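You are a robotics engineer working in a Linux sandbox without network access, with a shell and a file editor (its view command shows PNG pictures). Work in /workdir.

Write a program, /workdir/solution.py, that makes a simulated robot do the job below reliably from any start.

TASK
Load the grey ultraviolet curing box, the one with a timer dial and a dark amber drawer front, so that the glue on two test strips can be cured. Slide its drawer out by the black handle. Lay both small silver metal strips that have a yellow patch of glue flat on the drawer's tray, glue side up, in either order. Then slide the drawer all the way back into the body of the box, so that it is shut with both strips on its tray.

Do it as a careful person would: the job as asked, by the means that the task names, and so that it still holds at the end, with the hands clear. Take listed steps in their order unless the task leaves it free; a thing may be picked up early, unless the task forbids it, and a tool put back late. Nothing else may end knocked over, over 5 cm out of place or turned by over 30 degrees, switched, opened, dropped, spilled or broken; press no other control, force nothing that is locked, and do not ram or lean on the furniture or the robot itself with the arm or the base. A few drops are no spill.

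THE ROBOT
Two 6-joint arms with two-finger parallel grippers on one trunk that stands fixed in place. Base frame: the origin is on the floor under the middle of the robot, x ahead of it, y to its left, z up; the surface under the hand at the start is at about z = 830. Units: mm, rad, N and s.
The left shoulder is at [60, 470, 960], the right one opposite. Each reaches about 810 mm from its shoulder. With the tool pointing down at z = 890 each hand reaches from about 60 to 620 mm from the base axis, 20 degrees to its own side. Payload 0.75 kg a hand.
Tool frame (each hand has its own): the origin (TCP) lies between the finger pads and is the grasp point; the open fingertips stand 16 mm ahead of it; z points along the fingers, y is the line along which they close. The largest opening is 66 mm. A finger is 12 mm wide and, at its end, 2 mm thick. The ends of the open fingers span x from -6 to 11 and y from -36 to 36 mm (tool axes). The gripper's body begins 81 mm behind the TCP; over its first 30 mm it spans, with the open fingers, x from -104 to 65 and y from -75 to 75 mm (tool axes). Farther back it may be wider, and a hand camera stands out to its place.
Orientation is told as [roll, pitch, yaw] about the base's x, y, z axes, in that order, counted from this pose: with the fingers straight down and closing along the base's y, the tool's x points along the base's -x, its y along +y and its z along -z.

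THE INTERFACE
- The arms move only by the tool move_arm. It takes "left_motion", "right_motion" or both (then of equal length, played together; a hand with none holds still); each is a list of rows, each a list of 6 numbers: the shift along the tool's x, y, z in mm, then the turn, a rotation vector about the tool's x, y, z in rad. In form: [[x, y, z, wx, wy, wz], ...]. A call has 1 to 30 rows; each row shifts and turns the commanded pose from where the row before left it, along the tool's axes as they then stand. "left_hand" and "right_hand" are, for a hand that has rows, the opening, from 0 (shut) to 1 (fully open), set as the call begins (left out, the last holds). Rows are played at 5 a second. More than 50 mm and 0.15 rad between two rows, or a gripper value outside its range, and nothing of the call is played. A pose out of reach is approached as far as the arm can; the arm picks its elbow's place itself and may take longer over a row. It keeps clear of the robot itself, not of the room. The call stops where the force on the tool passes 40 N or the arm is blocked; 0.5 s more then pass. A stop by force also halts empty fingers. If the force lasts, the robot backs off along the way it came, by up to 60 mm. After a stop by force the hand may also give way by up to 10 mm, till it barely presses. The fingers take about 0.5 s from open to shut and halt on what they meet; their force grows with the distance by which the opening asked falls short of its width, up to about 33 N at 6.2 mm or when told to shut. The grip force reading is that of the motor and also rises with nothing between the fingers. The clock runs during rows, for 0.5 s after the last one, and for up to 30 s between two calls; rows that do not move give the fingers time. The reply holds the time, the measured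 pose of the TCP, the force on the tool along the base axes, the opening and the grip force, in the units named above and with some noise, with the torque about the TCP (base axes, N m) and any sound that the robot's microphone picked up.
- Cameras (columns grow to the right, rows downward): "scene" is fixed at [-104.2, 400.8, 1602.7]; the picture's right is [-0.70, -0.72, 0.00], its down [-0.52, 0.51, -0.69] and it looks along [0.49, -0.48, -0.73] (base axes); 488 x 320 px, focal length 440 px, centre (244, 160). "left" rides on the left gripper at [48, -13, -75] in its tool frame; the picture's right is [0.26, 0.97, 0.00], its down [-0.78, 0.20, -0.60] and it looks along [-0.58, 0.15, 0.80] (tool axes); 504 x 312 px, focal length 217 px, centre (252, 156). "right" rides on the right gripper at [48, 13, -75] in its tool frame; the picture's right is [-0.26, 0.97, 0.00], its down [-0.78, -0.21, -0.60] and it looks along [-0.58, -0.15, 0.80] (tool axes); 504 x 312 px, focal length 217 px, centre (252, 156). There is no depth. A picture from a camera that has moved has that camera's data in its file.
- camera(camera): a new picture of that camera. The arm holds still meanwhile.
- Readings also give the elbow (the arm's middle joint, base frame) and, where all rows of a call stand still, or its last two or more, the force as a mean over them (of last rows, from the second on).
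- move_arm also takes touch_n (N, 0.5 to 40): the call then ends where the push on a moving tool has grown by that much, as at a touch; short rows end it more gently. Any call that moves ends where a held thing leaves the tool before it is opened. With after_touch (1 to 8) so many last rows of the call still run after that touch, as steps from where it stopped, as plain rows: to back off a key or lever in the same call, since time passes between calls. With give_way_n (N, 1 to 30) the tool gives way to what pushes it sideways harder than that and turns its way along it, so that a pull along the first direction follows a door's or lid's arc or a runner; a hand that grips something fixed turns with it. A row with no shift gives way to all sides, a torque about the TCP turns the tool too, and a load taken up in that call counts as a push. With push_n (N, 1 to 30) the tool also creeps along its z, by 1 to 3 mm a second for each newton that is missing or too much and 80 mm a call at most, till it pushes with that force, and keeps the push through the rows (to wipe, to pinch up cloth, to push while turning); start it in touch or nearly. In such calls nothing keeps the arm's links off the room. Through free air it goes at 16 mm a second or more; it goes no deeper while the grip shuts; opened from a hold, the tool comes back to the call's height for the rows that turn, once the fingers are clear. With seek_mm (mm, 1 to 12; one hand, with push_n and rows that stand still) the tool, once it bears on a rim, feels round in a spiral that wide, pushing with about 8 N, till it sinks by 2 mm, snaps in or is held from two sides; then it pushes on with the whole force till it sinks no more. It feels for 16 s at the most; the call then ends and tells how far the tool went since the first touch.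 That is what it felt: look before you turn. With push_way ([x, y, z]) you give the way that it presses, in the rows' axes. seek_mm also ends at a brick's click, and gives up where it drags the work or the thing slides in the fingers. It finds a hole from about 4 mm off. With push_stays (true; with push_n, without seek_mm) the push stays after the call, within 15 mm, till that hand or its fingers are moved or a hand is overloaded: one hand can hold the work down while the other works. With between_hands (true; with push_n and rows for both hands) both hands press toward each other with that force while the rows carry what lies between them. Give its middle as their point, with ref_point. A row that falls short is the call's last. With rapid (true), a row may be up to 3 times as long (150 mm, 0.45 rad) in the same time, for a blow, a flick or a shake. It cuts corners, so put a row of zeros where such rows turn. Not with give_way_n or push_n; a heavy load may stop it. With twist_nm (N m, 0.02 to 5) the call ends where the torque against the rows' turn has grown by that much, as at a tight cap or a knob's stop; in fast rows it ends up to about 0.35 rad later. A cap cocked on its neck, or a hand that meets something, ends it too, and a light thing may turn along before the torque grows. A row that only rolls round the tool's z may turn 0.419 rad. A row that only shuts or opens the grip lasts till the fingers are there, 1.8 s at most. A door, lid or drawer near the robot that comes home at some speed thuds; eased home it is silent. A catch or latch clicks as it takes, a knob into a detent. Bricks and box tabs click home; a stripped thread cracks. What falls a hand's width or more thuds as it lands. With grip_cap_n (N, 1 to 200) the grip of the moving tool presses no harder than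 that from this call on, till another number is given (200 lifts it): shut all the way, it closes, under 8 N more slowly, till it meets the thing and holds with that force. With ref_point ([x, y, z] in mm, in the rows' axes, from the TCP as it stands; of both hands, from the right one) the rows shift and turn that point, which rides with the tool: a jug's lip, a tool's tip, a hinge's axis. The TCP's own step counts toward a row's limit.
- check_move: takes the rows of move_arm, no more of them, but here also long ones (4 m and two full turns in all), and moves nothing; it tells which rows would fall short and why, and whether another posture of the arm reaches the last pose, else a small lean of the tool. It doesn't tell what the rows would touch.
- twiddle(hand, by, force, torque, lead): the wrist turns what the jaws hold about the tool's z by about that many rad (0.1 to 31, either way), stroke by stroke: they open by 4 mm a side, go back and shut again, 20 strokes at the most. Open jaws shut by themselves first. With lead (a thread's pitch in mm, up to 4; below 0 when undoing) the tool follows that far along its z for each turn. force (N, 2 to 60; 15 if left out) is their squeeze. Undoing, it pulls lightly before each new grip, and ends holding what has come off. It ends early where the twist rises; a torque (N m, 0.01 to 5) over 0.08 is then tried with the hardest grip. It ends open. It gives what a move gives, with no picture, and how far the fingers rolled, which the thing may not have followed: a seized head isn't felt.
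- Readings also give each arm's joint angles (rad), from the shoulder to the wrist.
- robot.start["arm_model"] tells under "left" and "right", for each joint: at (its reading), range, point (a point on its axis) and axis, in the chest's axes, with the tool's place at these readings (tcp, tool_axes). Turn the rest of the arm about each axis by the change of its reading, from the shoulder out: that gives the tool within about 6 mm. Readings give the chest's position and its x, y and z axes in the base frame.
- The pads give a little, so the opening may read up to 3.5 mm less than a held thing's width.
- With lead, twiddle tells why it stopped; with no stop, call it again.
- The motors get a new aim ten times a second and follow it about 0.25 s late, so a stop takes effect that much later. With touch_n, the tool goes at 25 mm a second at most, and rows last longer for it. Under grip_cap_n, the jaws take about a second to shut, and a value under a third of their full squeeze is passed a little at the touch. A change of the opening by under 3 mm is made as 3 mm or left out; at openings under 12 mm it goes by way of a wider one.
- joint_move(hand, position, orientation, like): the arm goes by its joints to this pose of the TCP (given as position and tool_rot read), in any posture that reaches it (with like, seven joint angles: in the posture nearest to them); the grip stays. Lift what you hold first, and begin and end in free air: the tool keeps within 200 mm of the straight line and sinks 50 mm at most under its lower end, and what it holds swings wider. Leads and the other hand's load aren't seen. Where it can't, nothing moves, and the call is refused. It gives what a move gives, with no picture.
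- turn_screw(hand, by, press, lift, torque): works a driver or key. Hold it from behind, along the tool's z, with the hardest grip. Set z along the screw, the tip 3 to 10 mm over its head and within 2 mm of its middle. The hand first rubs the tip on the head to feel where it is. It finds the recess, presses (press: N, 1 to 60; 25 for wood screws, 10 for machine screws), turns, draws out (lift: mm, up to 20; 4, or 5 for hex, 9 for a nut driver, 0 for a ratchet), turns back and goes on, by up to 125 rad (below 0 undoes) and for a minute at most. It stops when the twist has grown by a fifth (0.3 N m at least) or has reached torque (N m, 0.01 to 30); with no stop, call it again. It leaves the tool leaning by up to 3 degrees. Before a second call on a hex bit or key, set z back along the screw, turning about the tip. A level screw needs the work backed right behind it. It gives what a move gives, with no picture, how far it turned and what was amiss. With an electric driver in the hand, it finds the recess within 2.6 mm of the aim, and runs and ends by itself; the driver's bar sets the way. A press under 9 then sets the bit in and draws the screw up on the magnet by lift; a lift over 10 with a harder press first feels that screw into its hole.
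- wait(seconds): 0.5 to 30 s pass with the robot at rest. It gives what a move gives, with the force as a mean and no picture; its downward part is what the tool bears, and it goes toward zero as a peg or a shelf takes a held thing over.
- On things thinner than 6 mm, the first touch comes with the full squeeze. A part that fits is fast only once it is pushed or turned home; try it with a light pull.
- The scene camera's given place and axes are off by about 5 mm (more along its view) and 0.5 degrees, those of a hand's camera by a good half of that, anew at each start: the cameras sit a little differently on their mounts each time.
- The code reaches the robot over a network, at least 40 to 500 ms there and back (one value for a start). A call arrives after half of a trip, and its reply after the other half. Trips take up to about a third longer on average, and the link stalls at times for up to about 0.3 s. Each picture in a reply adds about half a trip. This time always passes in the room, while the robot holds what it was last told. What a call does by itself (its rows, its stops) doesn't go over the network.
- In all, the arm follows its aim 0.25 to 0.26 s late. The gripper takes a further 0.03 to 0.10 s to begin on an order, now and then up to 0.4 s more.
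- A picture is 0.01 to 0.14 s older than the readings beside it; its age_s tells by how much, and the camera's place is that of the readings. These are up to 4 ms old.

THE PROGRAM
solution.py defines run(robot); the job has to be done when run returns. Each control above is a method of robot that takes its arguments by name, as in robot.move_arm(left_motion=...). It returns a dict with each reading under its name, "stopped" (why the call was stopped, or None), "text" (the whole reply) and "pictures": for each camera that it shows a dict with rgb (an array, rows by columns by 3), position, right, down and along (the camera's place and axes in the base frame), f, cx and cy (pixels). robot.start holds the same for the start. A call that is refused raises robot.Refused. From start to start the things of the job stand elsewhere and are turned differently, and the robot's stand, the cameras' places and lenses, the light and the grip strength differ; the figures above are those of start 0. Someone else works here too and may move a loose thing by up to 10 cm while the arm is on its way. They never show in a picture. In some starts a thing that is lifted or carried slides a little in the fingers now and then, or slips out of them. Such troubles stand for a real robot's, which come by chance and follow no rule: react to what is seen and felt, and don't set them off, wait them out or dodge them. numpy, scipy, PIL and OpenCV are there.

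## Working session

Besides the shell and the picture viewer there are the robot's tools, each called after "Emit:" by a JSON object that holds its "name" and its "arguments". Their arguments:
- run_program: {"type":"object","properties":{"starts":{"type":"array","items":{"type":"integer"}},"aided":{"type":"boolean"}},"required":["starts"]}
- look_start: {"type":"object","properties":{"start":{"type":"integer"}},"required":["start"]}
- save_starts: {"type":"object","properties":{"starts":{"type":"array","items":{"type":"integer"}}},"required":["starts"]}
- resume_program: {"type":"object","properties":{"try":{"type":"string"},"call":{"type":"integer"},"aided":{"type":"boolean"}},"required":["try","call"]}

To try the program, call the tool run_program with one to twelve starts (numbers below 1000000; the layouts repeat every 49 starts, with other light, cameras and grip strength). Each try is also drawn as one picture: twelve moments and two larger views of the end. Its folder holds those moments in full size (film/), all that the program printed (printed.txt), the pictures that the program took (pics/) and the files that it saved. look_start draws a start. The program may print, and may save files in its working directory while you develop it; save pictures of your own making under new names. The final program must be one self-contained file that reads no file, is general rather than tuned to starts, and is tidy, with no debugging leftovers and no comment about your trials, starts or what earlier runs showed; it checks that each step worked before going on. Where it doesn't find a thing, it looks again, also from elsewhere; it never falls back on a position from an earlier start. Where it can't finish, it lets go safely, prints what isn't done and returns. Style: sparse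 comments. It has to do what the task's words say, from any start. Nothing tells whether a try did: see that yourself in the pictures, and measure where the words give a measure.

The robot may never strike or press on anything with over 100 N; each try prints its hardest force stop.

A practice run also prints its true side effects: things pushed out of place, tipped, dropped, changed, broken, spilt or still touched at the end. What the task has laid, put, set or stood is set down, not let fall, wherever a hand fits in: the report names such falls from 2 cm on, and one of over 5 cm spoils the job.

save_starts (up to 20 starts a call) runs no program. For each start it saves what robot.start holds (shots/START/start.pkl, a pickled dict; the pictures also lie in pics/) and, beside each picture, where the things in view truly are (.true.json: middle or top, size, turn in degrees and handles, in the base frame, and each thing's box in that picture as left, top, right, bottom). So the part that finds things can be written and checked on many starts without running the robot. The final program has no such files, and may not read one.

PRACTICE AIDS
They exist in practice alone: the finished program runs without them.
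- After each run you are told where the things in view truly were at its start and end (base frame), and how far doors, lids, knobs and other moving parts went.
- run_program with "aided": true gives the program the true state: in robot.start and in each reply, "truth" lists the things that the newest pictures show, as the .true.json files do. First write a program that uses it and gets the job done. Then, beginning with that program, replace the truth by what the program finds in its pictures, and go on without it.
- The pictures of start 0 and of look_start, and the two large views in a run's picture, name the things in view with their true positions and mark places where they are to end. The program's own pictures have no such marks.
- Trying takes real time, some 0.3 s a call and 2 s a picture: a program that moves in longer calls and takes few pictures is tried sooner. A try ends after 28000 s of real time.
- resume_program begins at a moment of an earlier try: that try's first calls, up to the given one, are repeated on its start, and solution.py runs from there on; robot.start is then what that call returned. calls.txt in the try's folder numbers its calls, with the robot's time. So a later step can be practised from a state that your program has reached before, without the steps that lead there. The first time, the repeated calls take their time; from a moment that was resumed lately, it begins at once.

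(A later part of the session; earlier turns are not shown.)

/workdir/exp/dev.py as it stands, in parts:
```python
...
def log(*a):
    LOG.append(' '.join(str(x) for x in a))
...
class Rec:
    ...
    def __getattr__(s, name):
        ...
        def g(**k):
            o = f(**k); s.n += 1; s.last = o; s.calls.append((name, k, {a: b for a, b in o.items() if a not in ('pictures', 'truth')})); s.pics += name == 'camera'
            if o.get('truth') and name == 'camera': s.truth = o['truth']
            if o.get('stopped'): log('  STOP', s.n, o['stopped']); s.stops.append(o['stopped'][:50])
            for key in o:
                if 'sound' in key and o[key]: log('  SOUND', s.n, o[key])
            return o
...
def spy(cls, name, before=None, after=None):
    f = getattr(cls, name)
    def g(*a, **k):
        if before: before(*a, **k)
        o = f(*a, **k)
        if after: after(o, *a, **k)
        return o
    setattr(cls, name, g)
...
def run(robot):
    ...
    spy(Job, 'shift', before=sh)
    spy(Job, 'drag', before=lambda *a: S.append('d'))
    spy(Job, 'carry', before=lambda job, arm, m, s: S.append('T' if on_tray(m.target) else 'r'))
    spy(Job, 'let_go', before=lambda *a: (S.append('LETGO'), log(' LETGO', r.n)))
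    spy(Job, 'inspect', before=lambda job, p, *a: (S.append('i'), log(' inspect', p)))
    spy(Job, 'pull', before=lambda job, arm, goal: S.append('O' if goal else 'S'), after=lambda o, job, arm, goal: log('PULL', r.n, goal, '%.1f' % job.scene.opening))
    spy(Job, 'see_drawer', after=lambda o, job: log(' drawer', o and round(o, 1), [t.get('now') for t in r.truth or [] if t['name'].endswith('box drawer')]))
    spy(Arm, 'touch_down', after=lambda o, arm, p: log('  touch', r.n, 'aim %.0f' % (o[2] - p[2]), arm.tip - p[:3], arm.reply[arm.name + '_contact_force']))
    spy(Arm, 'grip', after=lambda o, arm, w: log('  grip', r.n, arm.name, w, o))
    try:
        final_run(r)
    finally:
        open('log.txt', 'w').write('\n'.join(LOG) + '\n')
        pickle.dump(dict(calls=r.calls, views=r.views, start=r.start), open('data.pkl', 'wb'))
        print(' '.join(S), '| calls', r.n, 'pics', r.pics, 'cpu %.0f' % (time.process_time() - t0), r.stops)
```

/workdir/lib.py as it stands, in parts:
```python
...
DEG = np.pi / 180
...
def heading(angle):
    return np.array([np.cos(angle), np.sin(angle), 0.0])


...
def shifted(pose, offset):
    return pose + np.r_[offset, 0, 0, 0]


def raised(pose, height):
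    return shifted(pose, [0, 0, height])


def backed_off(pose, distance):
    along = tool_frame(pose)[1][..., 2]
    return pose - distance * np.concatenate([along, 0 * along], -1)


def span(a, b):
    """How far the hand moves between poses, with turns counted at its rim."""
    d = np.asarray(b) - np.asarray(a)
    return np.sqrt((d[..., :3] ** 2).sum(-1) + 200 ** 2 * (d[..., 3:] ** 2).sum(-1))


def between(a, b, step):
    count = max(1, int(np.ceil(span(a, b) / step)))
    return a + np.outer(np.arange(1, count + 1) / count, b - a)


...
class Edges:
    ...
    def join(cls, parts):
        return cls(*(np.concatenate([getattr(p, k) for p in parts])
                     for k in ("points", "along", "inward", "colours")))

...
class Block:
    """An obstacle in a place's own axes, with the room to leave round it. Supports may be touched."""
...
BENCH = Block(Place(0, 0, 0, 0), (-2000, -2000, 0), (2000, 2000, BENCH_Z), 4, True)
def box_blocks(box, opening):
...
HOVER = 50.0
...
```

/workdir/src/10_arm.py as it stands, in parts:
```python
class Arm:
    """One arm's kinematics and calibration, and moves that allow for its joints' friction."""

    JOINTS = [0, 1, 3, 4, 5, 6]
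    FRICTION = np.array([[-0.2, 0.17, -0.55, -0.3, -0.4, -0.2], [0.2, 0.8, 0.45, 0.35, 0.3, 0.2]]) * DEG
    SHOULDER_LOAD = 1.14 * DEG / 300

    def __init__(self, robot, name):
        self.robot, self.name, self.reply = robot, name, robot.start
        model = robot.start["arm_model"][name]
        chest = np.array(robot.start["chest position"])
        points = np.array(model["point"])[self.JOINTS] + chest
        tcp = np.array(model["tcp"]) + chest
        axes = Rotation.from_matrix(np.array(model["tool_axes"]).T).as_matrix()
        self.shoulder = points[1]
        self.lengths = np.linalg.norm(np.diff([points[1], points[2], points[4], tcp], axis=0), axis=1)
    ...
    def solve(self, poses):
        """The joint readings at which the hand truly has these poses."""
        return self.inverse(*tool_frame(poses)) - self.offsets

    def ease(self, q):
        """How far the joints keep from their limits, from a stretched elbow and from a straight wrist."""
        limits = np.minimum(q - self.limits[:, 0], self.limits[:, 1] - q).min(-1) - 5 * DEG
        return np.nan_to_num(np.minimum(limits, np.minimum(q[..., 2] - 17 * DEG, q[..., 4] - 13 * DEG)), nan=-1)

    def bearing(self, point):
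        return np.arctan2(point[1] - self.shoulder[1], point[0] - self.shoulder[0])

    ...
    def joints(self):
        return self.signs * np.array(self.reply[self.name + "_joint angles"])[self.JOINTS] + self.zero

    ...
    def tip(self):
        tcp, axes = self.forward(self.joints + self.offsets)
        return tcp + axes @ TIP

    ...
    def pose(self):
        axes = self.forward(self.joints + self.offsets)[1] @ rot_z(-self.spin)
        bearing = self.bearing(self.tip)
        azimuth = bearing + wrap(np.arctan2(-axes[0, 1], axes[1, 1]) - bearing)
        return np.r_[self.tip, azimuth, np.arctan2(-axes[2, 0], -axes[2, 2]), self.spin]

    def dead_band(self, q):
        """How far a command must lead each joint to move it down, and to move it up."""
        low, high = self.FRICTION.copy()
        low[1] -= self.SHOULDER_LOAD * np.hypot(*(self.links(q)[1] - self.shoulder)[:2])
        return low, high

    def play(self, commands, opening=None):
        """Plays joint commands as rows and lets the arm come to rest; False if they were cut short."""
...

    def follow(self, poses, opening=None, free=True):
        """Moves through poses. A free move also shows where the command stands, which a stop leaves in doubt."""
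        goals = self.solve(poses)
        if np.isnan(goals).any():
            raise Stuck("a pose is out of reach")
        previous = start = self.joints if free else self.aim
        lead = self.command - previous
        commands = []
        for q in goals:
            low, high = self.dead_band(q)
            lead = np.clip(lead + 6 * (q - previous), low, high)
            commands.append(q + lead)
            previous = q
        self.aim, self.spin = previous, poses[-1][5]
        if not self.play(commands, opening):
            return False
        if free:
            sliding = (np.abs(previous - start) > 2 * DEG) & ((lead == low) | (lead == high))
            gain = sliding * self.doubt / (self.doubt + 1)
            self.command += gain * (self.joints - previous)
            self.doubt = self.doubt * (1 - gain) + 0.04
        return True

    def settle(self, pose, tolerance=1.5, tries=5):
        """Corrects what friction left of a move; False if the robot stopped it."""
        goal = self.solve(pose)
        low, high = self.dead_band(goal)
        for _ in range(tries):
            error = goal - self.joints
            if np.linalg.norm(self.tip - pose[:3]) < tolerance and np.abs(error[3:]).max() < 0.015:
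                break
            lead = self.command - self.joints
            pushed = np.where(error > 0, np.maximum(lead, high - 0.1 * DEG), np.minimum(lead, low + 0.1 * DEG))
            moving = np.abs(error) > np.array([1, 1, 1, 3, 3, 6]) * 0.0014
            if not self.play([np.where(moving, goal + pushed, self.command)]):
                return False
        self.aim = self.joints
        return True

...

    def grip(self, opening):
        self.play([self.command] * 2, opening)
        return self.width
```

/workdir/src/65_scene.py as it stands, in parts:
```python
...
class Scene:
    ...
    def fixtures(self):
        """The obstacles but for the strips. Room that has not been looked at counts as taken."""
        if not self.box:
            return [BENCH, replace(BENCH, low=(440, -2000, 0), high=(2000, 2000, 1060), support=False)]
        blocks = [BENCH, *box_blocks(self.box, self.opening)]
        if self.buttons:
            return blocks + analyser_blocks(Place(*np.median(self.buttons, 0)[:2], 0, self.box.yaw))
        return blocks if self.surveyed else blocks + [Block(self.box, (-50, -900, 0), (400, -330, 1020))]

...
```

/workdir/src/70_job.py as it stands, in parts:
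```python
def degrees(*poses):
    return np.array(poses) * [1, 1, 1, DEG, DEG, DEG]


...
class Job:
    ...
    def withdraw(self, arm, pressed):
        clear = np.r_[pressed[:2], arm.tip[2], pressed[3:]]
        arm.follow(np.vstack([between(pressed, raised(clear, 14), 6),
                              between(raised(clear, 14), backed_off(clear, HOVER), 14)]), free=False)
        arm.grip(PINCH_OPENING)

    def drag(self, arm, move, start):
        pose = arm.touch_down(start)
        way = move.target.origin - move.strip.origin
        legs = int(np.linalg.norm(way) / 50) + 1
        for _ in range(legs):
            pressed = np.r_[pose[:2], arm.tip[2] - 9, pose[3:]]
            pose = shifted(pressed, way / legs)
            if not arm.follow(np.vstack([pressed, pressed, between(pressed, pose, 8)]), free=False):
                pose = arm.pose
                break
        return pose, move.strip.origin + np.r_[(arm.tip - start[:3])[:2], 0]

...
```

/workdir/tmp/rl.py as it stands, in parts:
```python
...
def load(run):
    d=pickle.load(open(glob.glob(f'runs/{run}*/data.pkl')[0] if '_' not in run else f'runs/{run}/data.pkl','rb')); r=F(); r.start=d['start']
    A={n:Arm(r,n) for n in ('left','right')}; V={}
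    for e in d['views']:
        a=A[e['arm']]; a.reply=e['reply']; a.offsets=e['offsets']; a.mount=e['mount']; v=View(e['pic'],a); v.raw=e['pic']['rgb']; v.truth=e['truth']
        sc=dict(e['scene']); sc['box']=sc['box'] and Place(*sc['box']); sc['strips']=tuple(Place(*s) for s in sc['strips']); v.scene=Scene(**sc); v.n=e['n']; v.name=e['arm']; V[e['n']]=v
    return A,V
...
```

Emit:
{"name": "run_program", "arguments": {"starts": [48,5,4,6], "aided": true}}

```text
start 48: the program ran to its end; ended at 28 s after 14 calls; force stops 6, the hardest at 45 N; side effects: spilled 6 ml or g; oil pump is still touched; something was spilt; picture: runs/017_start48/film.png
truly, at the start (base frame, mm): ultraviolet curing box drawer middle [537.0, 150.0, 867.0], slid to 0.0 (shut 0.0, open 200.0); glued coupon middle [379.0, -111.0, 834.0], turned 39.0 degrees; glued coupon middle [675.0, -103.0, 835.0], turned -42.0 degrees; ultraviolet curing box start button middle [447.0, 200.0, 978.0], slid to -0.0 (shut 0.0, open 3.0); ultraviolet curing box timer dial middle [440.0, 50.0, 1002.0], turned to 0.0 degrees (shut 0.0, open 160.0); ultraviolet curing box power button middle [447.0, 265.0, 978.0], slid to -0.0 (shut 0.0, open 3.0); moisture analyser power button middle [415.0, -300.0, 903.0], slid to -0.0 (shut 0.0, open 3.0); ultraviolet curing box middle [600.0, 150.0, 945.0], turned -90.0 degrees; moisture analyser start button middle [415.0, -400.0, 903.0], slid to -0.0 (shut 0.0, open 3.0); moisture analyser lid middle [548.0, -350.0, 964.0], turned to -0.0 degrees (shut 0.0, open 85.0); sheet mould middle [427.0, 510.0, 841.0], turned -90.0 degrees; mould top plate middle [496.0, 510.0, 853.0], turned -90.0 degrees; moisture analyser middle [550.0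, -350.0, 905.0], turned -90.0 degrees
truly, at the end (base frame, mm): ultraviolet curing box drawer middle [537.0, 150.0, 867.0], slid to 0.0 (shut 0.0, open 200.0); glued coupon middle [379.0, -111.0, 834.0], turned 39.0 degrees; glued coupon middle [675.0, -103.0, 835.0], turned -42.0 degrees; ultraviolet curing box start button middle [447.0, 200.0, 978.0], slid to -0.0 (shut 0.0, open 3.0); ultraviolet curing box timer dial middle [440.0, 50.0, 1002.0], turned to 0.0 degrees (shut 0.0, open 160.0); ultraviolet curing box power button middle [447.0, 265.0, 978.0], slid to -0.0 (shut 0.0, open 3.0); ultraviolet curing box middle [600.0, 150.0, 945.0], turned -90.0 degrees; moisture analyser start button middle [415.0, -400.0, 903.0], slid to -0.0 (shut 0.0, open 3.0); moisture analyser lid middle [548.0, -350.0, 964.0], turned to -0.0 degrees (shut 0.0, open 85.0); moisture analyser middle [550.0, -350.0, 905.0], turned -90.0 degrees; sheet mould middle [427.0, 510.0, 841.0], turned -90.0 degrees; mould top plate middle [496.0, 510.0, 853.0], turned -90.0 degrees
truly, parts that move: ultraviolet curing box drawer slides from 0 (shut) to 200 (open) mm: 0 at the start, 0 to 0 on the way, 0 at the end; ultraviolet curing box start button slides from 0 (shut) to 3 (open) mm: -0 at the start, -0 to -0 on the way, -0 at the end; ultraviolet curing box timer dial turns from 0 (shut) to 160 (open) degrees: 0 at the start, 0 to 0 on the way, 0 at the end; ultraviolet curing box power button slides from 0 (shut) to 3 (open) mm: -0 at the start, -0 to -0 on the way, -0 at the end; moisture analyser power button slides from 0 (shut) to 3 (open) mm: -0 at the start, -0 to -0 on the way, -0 at the end; moisture analyser start button slides from 0 (shut) to 3 (open) mm: -0 at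 the start, -0 to -0 on the way, -0 at the end; moisture analyser lid turns from 0 (shut) to 85 (open) degrees: -0 at the start, -0 to -0 on the way, -0 at the end
55:69 9N!(-4.7 -5.6|0.0 0.0) 45:68 8N!(-3.9 -4.8|0.0 0.0) 37:67 9N!(-3.9 -5.1|0.0 0.0) 30:66 12N!(-4.2 -5.9|0.0 0.0) 24:64 16N!(-1.8 -5.0|0.0 0.0) 18:9 -27N(3.1 4.7|0.7 -0.3) 24:22 -23N!(3.6 5.4|0.0 0.0) 30:27 39N(-3.1 -7.9|-2.0 0.5) 37:35 36N(-2.7 -8.0|-1.8 0.4) 45:44 32N(-1.5 -7.2|-1.7 0.3) 55:54 34N(1.1 -6.7|-2.0 0.0) 70:69 24N(4.1 -3.6|-2.7 -0.0)

start 5: the program ran to its end; ended at 28 s after 14 calls; force stops 0; side effects: dose beaker was pushed out of place; picture: runs/017_start5/film.png
truly, at the start (base frame, mm): ultraviolet curing box drawer middle [687.0, 100.0, 867.0], slid to 0.0 (shut 0.0, open 200.0); glued coupon middle [571.0, -138.0, 834.0], turned 58.0 degrees; glued coupon middle [432.0, -182.0, 835.0], turned 110.0 degrees; ultraviolet curing box timer dial middle [590.0, 0.0, 1002.0], turned to 0.0 degrees (shut 0.0, open 160.0); ultraviolet curing box start button middle [597.0, 150.0, 978.0], slid to -0.0 (shut 0.0, open 3.0); ultraviolet curing box power button middle [597.0, 215.0, 978.0], slid to -0.0 (shut 0.0, open 3.0); moisture analyser power button middle [565.0, -350.0, 903.0], slid to -0.0 (shut 0.0, open 3.0)
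truly, at the end (base frame, mm): ultraviolet curing box drawer middle [687.0, 100.0, 867.0], slid to 0.0 (shut 0.0, open 200.0); glued coupon middle [571.0, -138.0, 834.0], turned 58.0 degrees; glued coupon middle [432.0, -182.0, 835.0], turned 110.0 degrees; beaker middle [558.0, -841.0, 879.0], turned -62.0 degrees; ultraviolet curing box start button middle [597.0, 150.0, 978.0], slid to -0.0 (shut 0.0, open 3.0); ultraviolet curing box timer dial middle [590.0, 0.0, 1002.0], turned to 0.0 degrees (shut 0.0, open 160.0); ultraviolet curing box power button middle [597.0, 215.0, 978.0], slid to -0.0 (shut 0.0, open 3.0); moisture analyser middle [700.0, -400.0, 905.0], turned -90.0 degrees
truly, parts that move: ultraviolet curing box drawer slides from 0 (shut) to 200 (open) mm: 0 at the start, 0 to 0 on the way, 0 at the end; ultraviolet curing box timer dial turns from 0 (shut) to 160 (open) degrees: 0 at the start, 0 to 0 on the way, 0 at the end; ultraviolet curing box start button slides from 0 (shut) to 3 (open) mm: -0 at the start, -0 to -0 on the way, -0 at the end; ultraviolet curing box power button slides from 0 (shut) to 3 (open) mm: -0 at the start, -0 to -0 on the way, -0 at the end; moisture analyser power button slides from 0 (shut) to 3 (open) mm: -0 at the start, -0 to -0 on the way, -0 at the end; moisture analyser lid turns from 0 (shut) to 85 (open) degrees: -0 at the start, -0 to -0 on the way, -0 at the end
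55:53 -24N(2.6 6.7|-0.3 -0.0) 45:43 -25N(2.9 6.6|0.0 -0.6) 37:36 -23N(2.5 5.7|0.6 -1.5) 30:28 -31N(3.7 7.0|0.6 -1.0) 24:23 -12N(0.1 2.0|1.1 -2.1) 18:15 -30N(3.7 5.9|1.1 -1.8) 24:22 38N(-3.1 -7.3|-1.7 -0.8) 30:28 37N(-2.5 -7.3|-1.7 -0.4) 37:35 33N(-1.9 -7.0|-2.1 0.4) 45:43 31N(-1.4 -6.8|-2.0 0.4) 55:54 27N(-0.4 -6.0|-1.9 0.4) 70:69 22N(0.2 -5.2|-1.8 0.4)

start 4: the program ran to its end; ended at 28 s after 14 calls; force stops 1, the hardest at 40 N; side effects: none; picture: runs/017_start4/film.png
truly, at the start (base frame, mm): ultraviolet curing box drawer middle [687.0, 200.0, 867.0], slid to 0.0 (shut 0.0, open 200.0); glued coupon middle [533.0, -91.0, 834.0], turned 54.0 degrees; glued coupon middle [636.0, -124.0, 835.0], turned 53.0 degrees; ultraviolet curing box start button middle [597.0, 250.0, 978.0], slid to -0.0 (shut 0.0, open 3.0); ultraviolet curing box power button middle [597.0, 315.0, 978.0], slid to -0.0 (shut 0.0, open 3.0); ultraviolet curing box timer dial middle [590.0, 100.0, 1002.0], turned to 0.0 degrees (shut 0.0, open 160.0); moisture analyser power button middle [565.0, -250.0, 903.0], slid to -0.0 (shut 0.0, open 3.0); ultraviolet curing box middle [750.0, 200.0, 945.0], turned -90.0 degrees; moisture analyser start button middle [565.0, -350.0, 903.0], slid to -0.0 (shut 0.0, open 3.0)
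truly, at the end (base frame, mm): ultraviolet curing box drawer middle [687.0, 200.0, 867.0], slid to 0.0 (shut 0.0, open 200.0); glued coupon middle [533.0, -91.0, 834.0], turned 54.0 degrees; glued coupon middle [636.0, -124.0, 835.0], turned 53.0 degrees; ultraviolet curing box start button middle [597.0, 250.0, 978.0], slid to -0.0 (shut 0.0, open 3.0); ultraviolet curing box power button middle [597.0, 315.0, 978.0], slid to -0.0 (shut 0.0, open 3.0); ultraviolet curing box timer dial middle [590.0, 100.0, 1002.0], turned to 0.0 degrees (shut 0.0, open 160.0); ultraviolet curing box middle [750.0, 200.0, 945.0], turned -90.0 degrees
truly, parts that move: ultraviolet curing box drawer slides from 0 (shut) to 200 (open) mm: 0 at the start, 0 to 0 on the way, 0 at the end; ultraviolet curing box start button slides from 0 (shut) to 3 (open) mm: -0 at the start, -0 to -0 on the way, -0 at the end; ultraviolet curing box power button slides from 0 (shut) to 3 (open) mm: -0 at the start, -0 to -0 on the way, -0 at the end; ultraviolet curing box timer dial turns from 0 (shut) to 160 (open) degrees: 0 at the start, 0 to 0 on the way, 0 at the end; moisture analyser power button slides from 0 (shut) to 3 (open) mm: -0 at the start, -0 to -0 on the way, -0 at the end; moisture analyser start button slides from 0 (shut) to 3 (open) mm: -0 at the start, -0 to -0 on the way, -0 at the end; moisture analyser lid turns from 0 (shut) to 85 (open) degrees: -0 at the start, -0 to -0 on the way, -0 at the end
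55:54 -25N(2.7 7.0|-0.0 -0.9) 45:44 -29N(3.2 7.5|0.1 -0.8) 37:36 -31N(4.2 8.0|0.6 -1.4) 30:28 -35N(4.6 8.1|0.4 -0.8) 24:21 -35N(4.8 7.7|0.4 -0.7) 18:12 -31N(3.9 5.8|-0.2 0.8) 24:20 8N!(-0.9 -1.6|0.0 0.0) 30:27 39N(-3.4 -8.1|-2.0 0.5) 37:36 36N(-3.1 -8.1|-1.8 0.2) 45:43 33N(-2.1 -7.6|-2.1 0.7) 55:54 28N(-1.4 -6.9|-1.6 0.0) 70:69 24N(-0.1 -6.0|-1.4 0.1)

start 6: the program ran to its end; ended at 29 s after 14 calls; force stops 1, the hardest at 40 N; side effects: none; picture: runs/017_start6/film.png
truly, at the start (base frame, mm): ultraviolet curing box drawer middle [687.0, 200.0, 867.0], slid to 0.0 (shut 0.0, open 200.0); glued coupon middle [530.0, -84.0, 834.0], turned 12.0 degrees; glued coupon middle [662.0, -120.0, 835.0], turned -155.0 degrees; ultraviolet curing box start button middle [597.0, 250.0, 978.0], slid to -0.0 (shut 0.0, open 3.0); ultraviolet curing box timer dial middle [590.0, 100.0, 1002.0], turned to 0.0 degrees (shut 0.0, open 160.0); ultraviolet curing box power button middle [597.0, 315.0, 978.0], slid to -0.0 (shut 0.0, open 3.0); moisture analyser power button middle [565.0, -250.0, 903.0], slid to -0.0 (shut 0.0, open 3.0); ultraviolet curing box middle [750.0, 200.0, 945.0], turned -90.0 degrees; sixth compounding bench drawer middle [532.0, 145.0, 659.0], slid to 0.0 (shut 0.0, open 360.0)
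truly, at the end (base frame, mm): ultraviolet curing box drawer middle [687.0, 200.0, 867.0], slid to 0.0 (shut 0.0, open 200.0); glued coupon middle [530.0, -84.0, 834.0], turned 12.0 degrees; glued coupon middle [662.0, -120.0, 835.0], turned -155.0 degrees; ultraviolet curing box start button middle [597.0, 250.0, 978.0], slid to -0.0 (shut 0.0, open 3.0); ultraviolet curing box timer dial middle [590.0, 100.0, 1002.0], turned to 0.0 degrees (shut 0.0, open 160.0); ultraviolet curing box power button middle [597.0, 315.0, 978.0], slid to -0.0 (shut 0.0, open 3.0); ultraviolet curing box middle [750.0, 200.0, 945.0], turned -90.0 degrees; sixth compounding bench drawer middle [532.0, 145.0, 659.0], slid to 0.0 (shut 0.0, open 360.0)
truly, parts that move: ultraviolet curing box drawer slides from 0 (shut) to 200 (open) mm: 0 at the start, 0 to 0 on the way, 0 at the end; ultraviolet curing box start button slides from 0 (shut) to 3 (open) mm: -0 at the start, -0 to -0 on the way, -0 at the end; ultraviolet curing box timer dial turns from 0 (shut) to 160 (open) degrees: 0 at the start, 0 to 0 on the way, 0 at the end; ultraviolet curing box power button slides from 0 (shut) to 3 (open) mm: -0 at the start, -0 to -0 on the way, -0 at the end; moisture analyser power button slides from 0 (shut) to 3 (open) mm: -0 at the start, -0 to -0 on the way, -0 at the end; sixth compounding bench drawer slides from 0 (shut) to 360 (open) mm: 0 at the start, 0 to 0 on the way, 0 at the end; moisture analyser lid turns from 0 (shut) to 85 (open) degrees: -0 at the start, -0 to -0 on the way, -0 at the end
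55:53 -25N(2.9 7.3|-0.3 -0.4) 45:44 -28N(2.8 7.1|0.2 -1.0) 37:36 -25N(3.2 6.7|0.5 -1.3) 30:28 -25N(2.8 6.0|0.6 -1.3) 24:21 -36N(4.8 7.8|0.4 -0.8) 18:13 -33N(3.6 6.0|0.1 -0.0) 24:20 -14N!(2.6 3.5|0.0 0.0) 30:28 38N(-3.8 -8.3|-1.9 0.4) 37:34 36N(-2.7 -7.8|-2.0 0.7) 45:43 32N(-1.5 -7.2|-1.9 0.5) 55:54 28N(-1.3 -6.9|-1.6 0.1) 70:69 22N(-0.3 -5.8|-1.5 0.4)
```

```bash
cd /workdir
python - <<'EOF'
s=open('src/10_arm.py').read()
s=s.replace('''    def follow(self, poses, opening=None, free=True):
        """Moves through poses. A free move also shows where the command stands, which a stop leaves in doubt."""
''','''    def follow(self, poses, opening=None, free=True):
        """Moves through poses; False if the hand is blocked or loses its load.

        Near full stretch the joints' friction alone can trip the force stop, so there the move is taken up again.
        """
        poses = np.array(poses)
        for _ in range(5):
            if self.attempt(poses, opening, free):
                return True
            if "force" not in self.reply["stopped"] or self.joints[2] > self.STRETCHED:
                break
            poses, free = poses[min(span(poses, self.pose).argmin() + 1, len(poses) - 1):], True
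        return False

    def attempt(self, poses, opening, free):
        """A free move also shows where the command stands, which a stop leaves in doubt."""
''')
s=s.replace("    SHOULDER_LOAD = 1.14 * DEG / 300\n","    SHOULDER_LOAD = 1.14 * DEG / 300\n    STRETCHED = 58 * DEG\n")
s=s.replace('''        return np.nan_to_num(np.minimum(limits, np.minimum(q[..., 2] - 17 * DEG, q[..., 4] - 13 * DEG)), nan=-1)''','''        elbow, wrist = 0.42 * (q[..., 2] - 17 * DEG), q[..., 4] - 13 * DEG
        return np.nan_to_num(np.minimum(limits, np.minimum(elbow, wrist)), nan=-1)''')
a=s.index('    def settle('); b=s.index('    def grip(')
s=s[:a]+'''    def settle(self, pose):
        """Corrects what friction left of a move."""
        goal = self.solve(pose)
        low, high = self.dead_band(goal)
        for _ in range(4):
            error = goal - self.joints
            if np.linalg.norm(self.tip - pose[:3]) < 3 and np.abs(error[3:]).max() < 0.02:
                break
            lead = self.command - self.joints
            pushed = np.where(error > 0, np.maximum(lead, high - 0.1 * DEG), np.minimum(lead, low + 0.1 * DEG))
            moving = np.abs(error) > np.array([1, 1, 2, 4, 4, 6]) * 0.0018
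            self.play([np.where(moving, goal + pushed, self.command)])
        self.aim = self.joints

    def touch_down(self, pose):
        """Lowers the fingertips till they bear lightly on what is under them, and gives the pose aimed at last."""
        # A slight inward slant sets the elbow's friction against the shoulder's.
        above, aim = shifted(raised(pose, 17), 0.8 * heading(self.bearing(pose))), raised(pose, 9)
        if not self.follow(between(self.pose, above, 10)):
            return self.pose
        self.settle(above)
        self.follow(between(above, aim, 3), free=False)
        height, least_lag = self.tip[2], self.tip[2] - aim[2]
        while aim[2] > pose[2] - 18:
            aim = raised(aim, -2)
            if not self.follow([aim], free=False):
                return self.pose
            lag = self.tip[2] - aim[2]
            if height - self.tip[2] < 1 and lag > least_lag + 2.5:
                break
            height, least_lag = self.tip[2], min(least_lag, lag)
        return aim

'''+s[b:]
open('src/10_arm.py','w').write(s)

s=open('src/65_scene.py').read()
s=s.replace('''        blocks = [BENCH, *box_blocks(self.box, self.opening)]
''','''        blocks = [BENCH, *box_blocks(self.box, self.opening), Block(self.box, (-210, -2000, 0), (600, -680, 1120)),
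                  Block(self.box, (-210, 280, 0), (600, 2000, 900))]
''')
open('src/65_scene.py','w').write(s)

s=open('src/70_job.py').read()
s=s.replace("backed_off(clear, HOVER), 14)])","backed_off(clear, HOVER), 24)])")
s=s.replace("between(pressed, pose, 8)]), free=False)","between(pressed, pose, 16)]), free=False)")
open('src/70_job.py','w').write(s)

s=open('exp/dev.py').read()
s=s.replace("    spy(Arm, 'grip',","    spy(Arm, 'settle', before=lambda arm, p: log('  presettle', r.n, arm.tip - p[:3], 'bend %.0f' % np.degrees(arm.joints[2])))\n    spy(Arm, 'grip',")
s=s.replace("s.stops.append(o['stopped'][:50])","s.stops.append('F' if 'force' in o['stopped'] else 'slip' if 'left the tool' in o['stopped'] else o['stopped'][:70])").replace("log('  STOP', s.n, o['stopped'])","log('  STOP', s.n, o['stopped'][:90])")
s=s.replace("r.stops)","' '.join(r.stops))")
open('exp/dev.py','w').write(s)
EOF
./build.sh exp/dev.py;  OMP_NUM_THREADS=1 OPENBLAS_NUM_THREADS=1 python tmp/c1.py > tmp/c1.txt; grep -c NONE tmp/c1.txt; grep -E "NONE|^(4|6|44|39|43|27|24|3|5) " tmp/c1.txt; grep -o 'drag' tmp/c1.txt | wc -l; grep -oE ' [fr] t' tmp/c1.txt | wc -l; grep -oE 'room[0-9]+' tmp/c1.txt | sort | uniq -c | head -8 | xargs;  grep -oE 'gap[0-9]+' tmp/c1.txt | sort | uniq -c | head -8 | xargs; grep -oE ' [0-9]+s$' tmp/c1.txt | sort -n | tail -3 | xargs
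```

```text
0
3 460,100 drag t30>(11,-260,37) T:f t12>(-85,-40,90) room60 | drag t54>(97,-250,2) T:f t22>(-29,-76,50) room25 gap42 4s
4 560,200 f t12>(-70,-300,15) T:f t50>(-37,-70,70) room28 | drag t50>(-114,-324,-24) T:f t50>(-93,-70,90) room30 gap43 1s
5 560,100 T:f t30>(-29,-70,50) room30 | T:f t22>(-101,-70,100) room28 gap42 1s
6 560,200 T:f t50>(-37,-70,70) room28 | drag t54>(-81,-270,-5) r t22>(-130,-330,150) T:f t46>(-93,-76,90) room24 gap44 2s
24 510,100 T:f t12>(-101,-62,100) room36 | drag t46>(7,-259,54) T:f t36>(-29,-62,60) room34 gap47 2s
27 560,150 r t50>(-10,-270,-15) T:r t50>(-29,-70,60) room29 | drag t54>(-27,-302,9) T:f t36>(-109,-62,100) room33 gap55 2s
39 460,150 T:r t36>(-61,-25,50) room62 | drag t50>(180,-221,28) drag t42>(-9,-221,29) T:r t46>(-29,-70,50) room30 gap55 3s
43 560,100 T:f t36>(-29,-62,60) room34 | drag t54>(-60,-304,-36) r t12>(-100,-240,-60) T:f t30>(-101,-70,100) room28 gap48 4s
44 560,200 r t22>(-130,-330,195) T:f t50>(-37,-70,70) room28 | T:f t46>(-93,-76,90) room24 gap44 1s
18
33
2 room24 5 room25 13 room28 9 room29 9 room30 1 room31 9 room33 17 room34
1 gap40 2 gap41 3 gap42 3 gap43 5 gap44 3 gap45 1 gap46 9 gap47
7s 9s 17s
```

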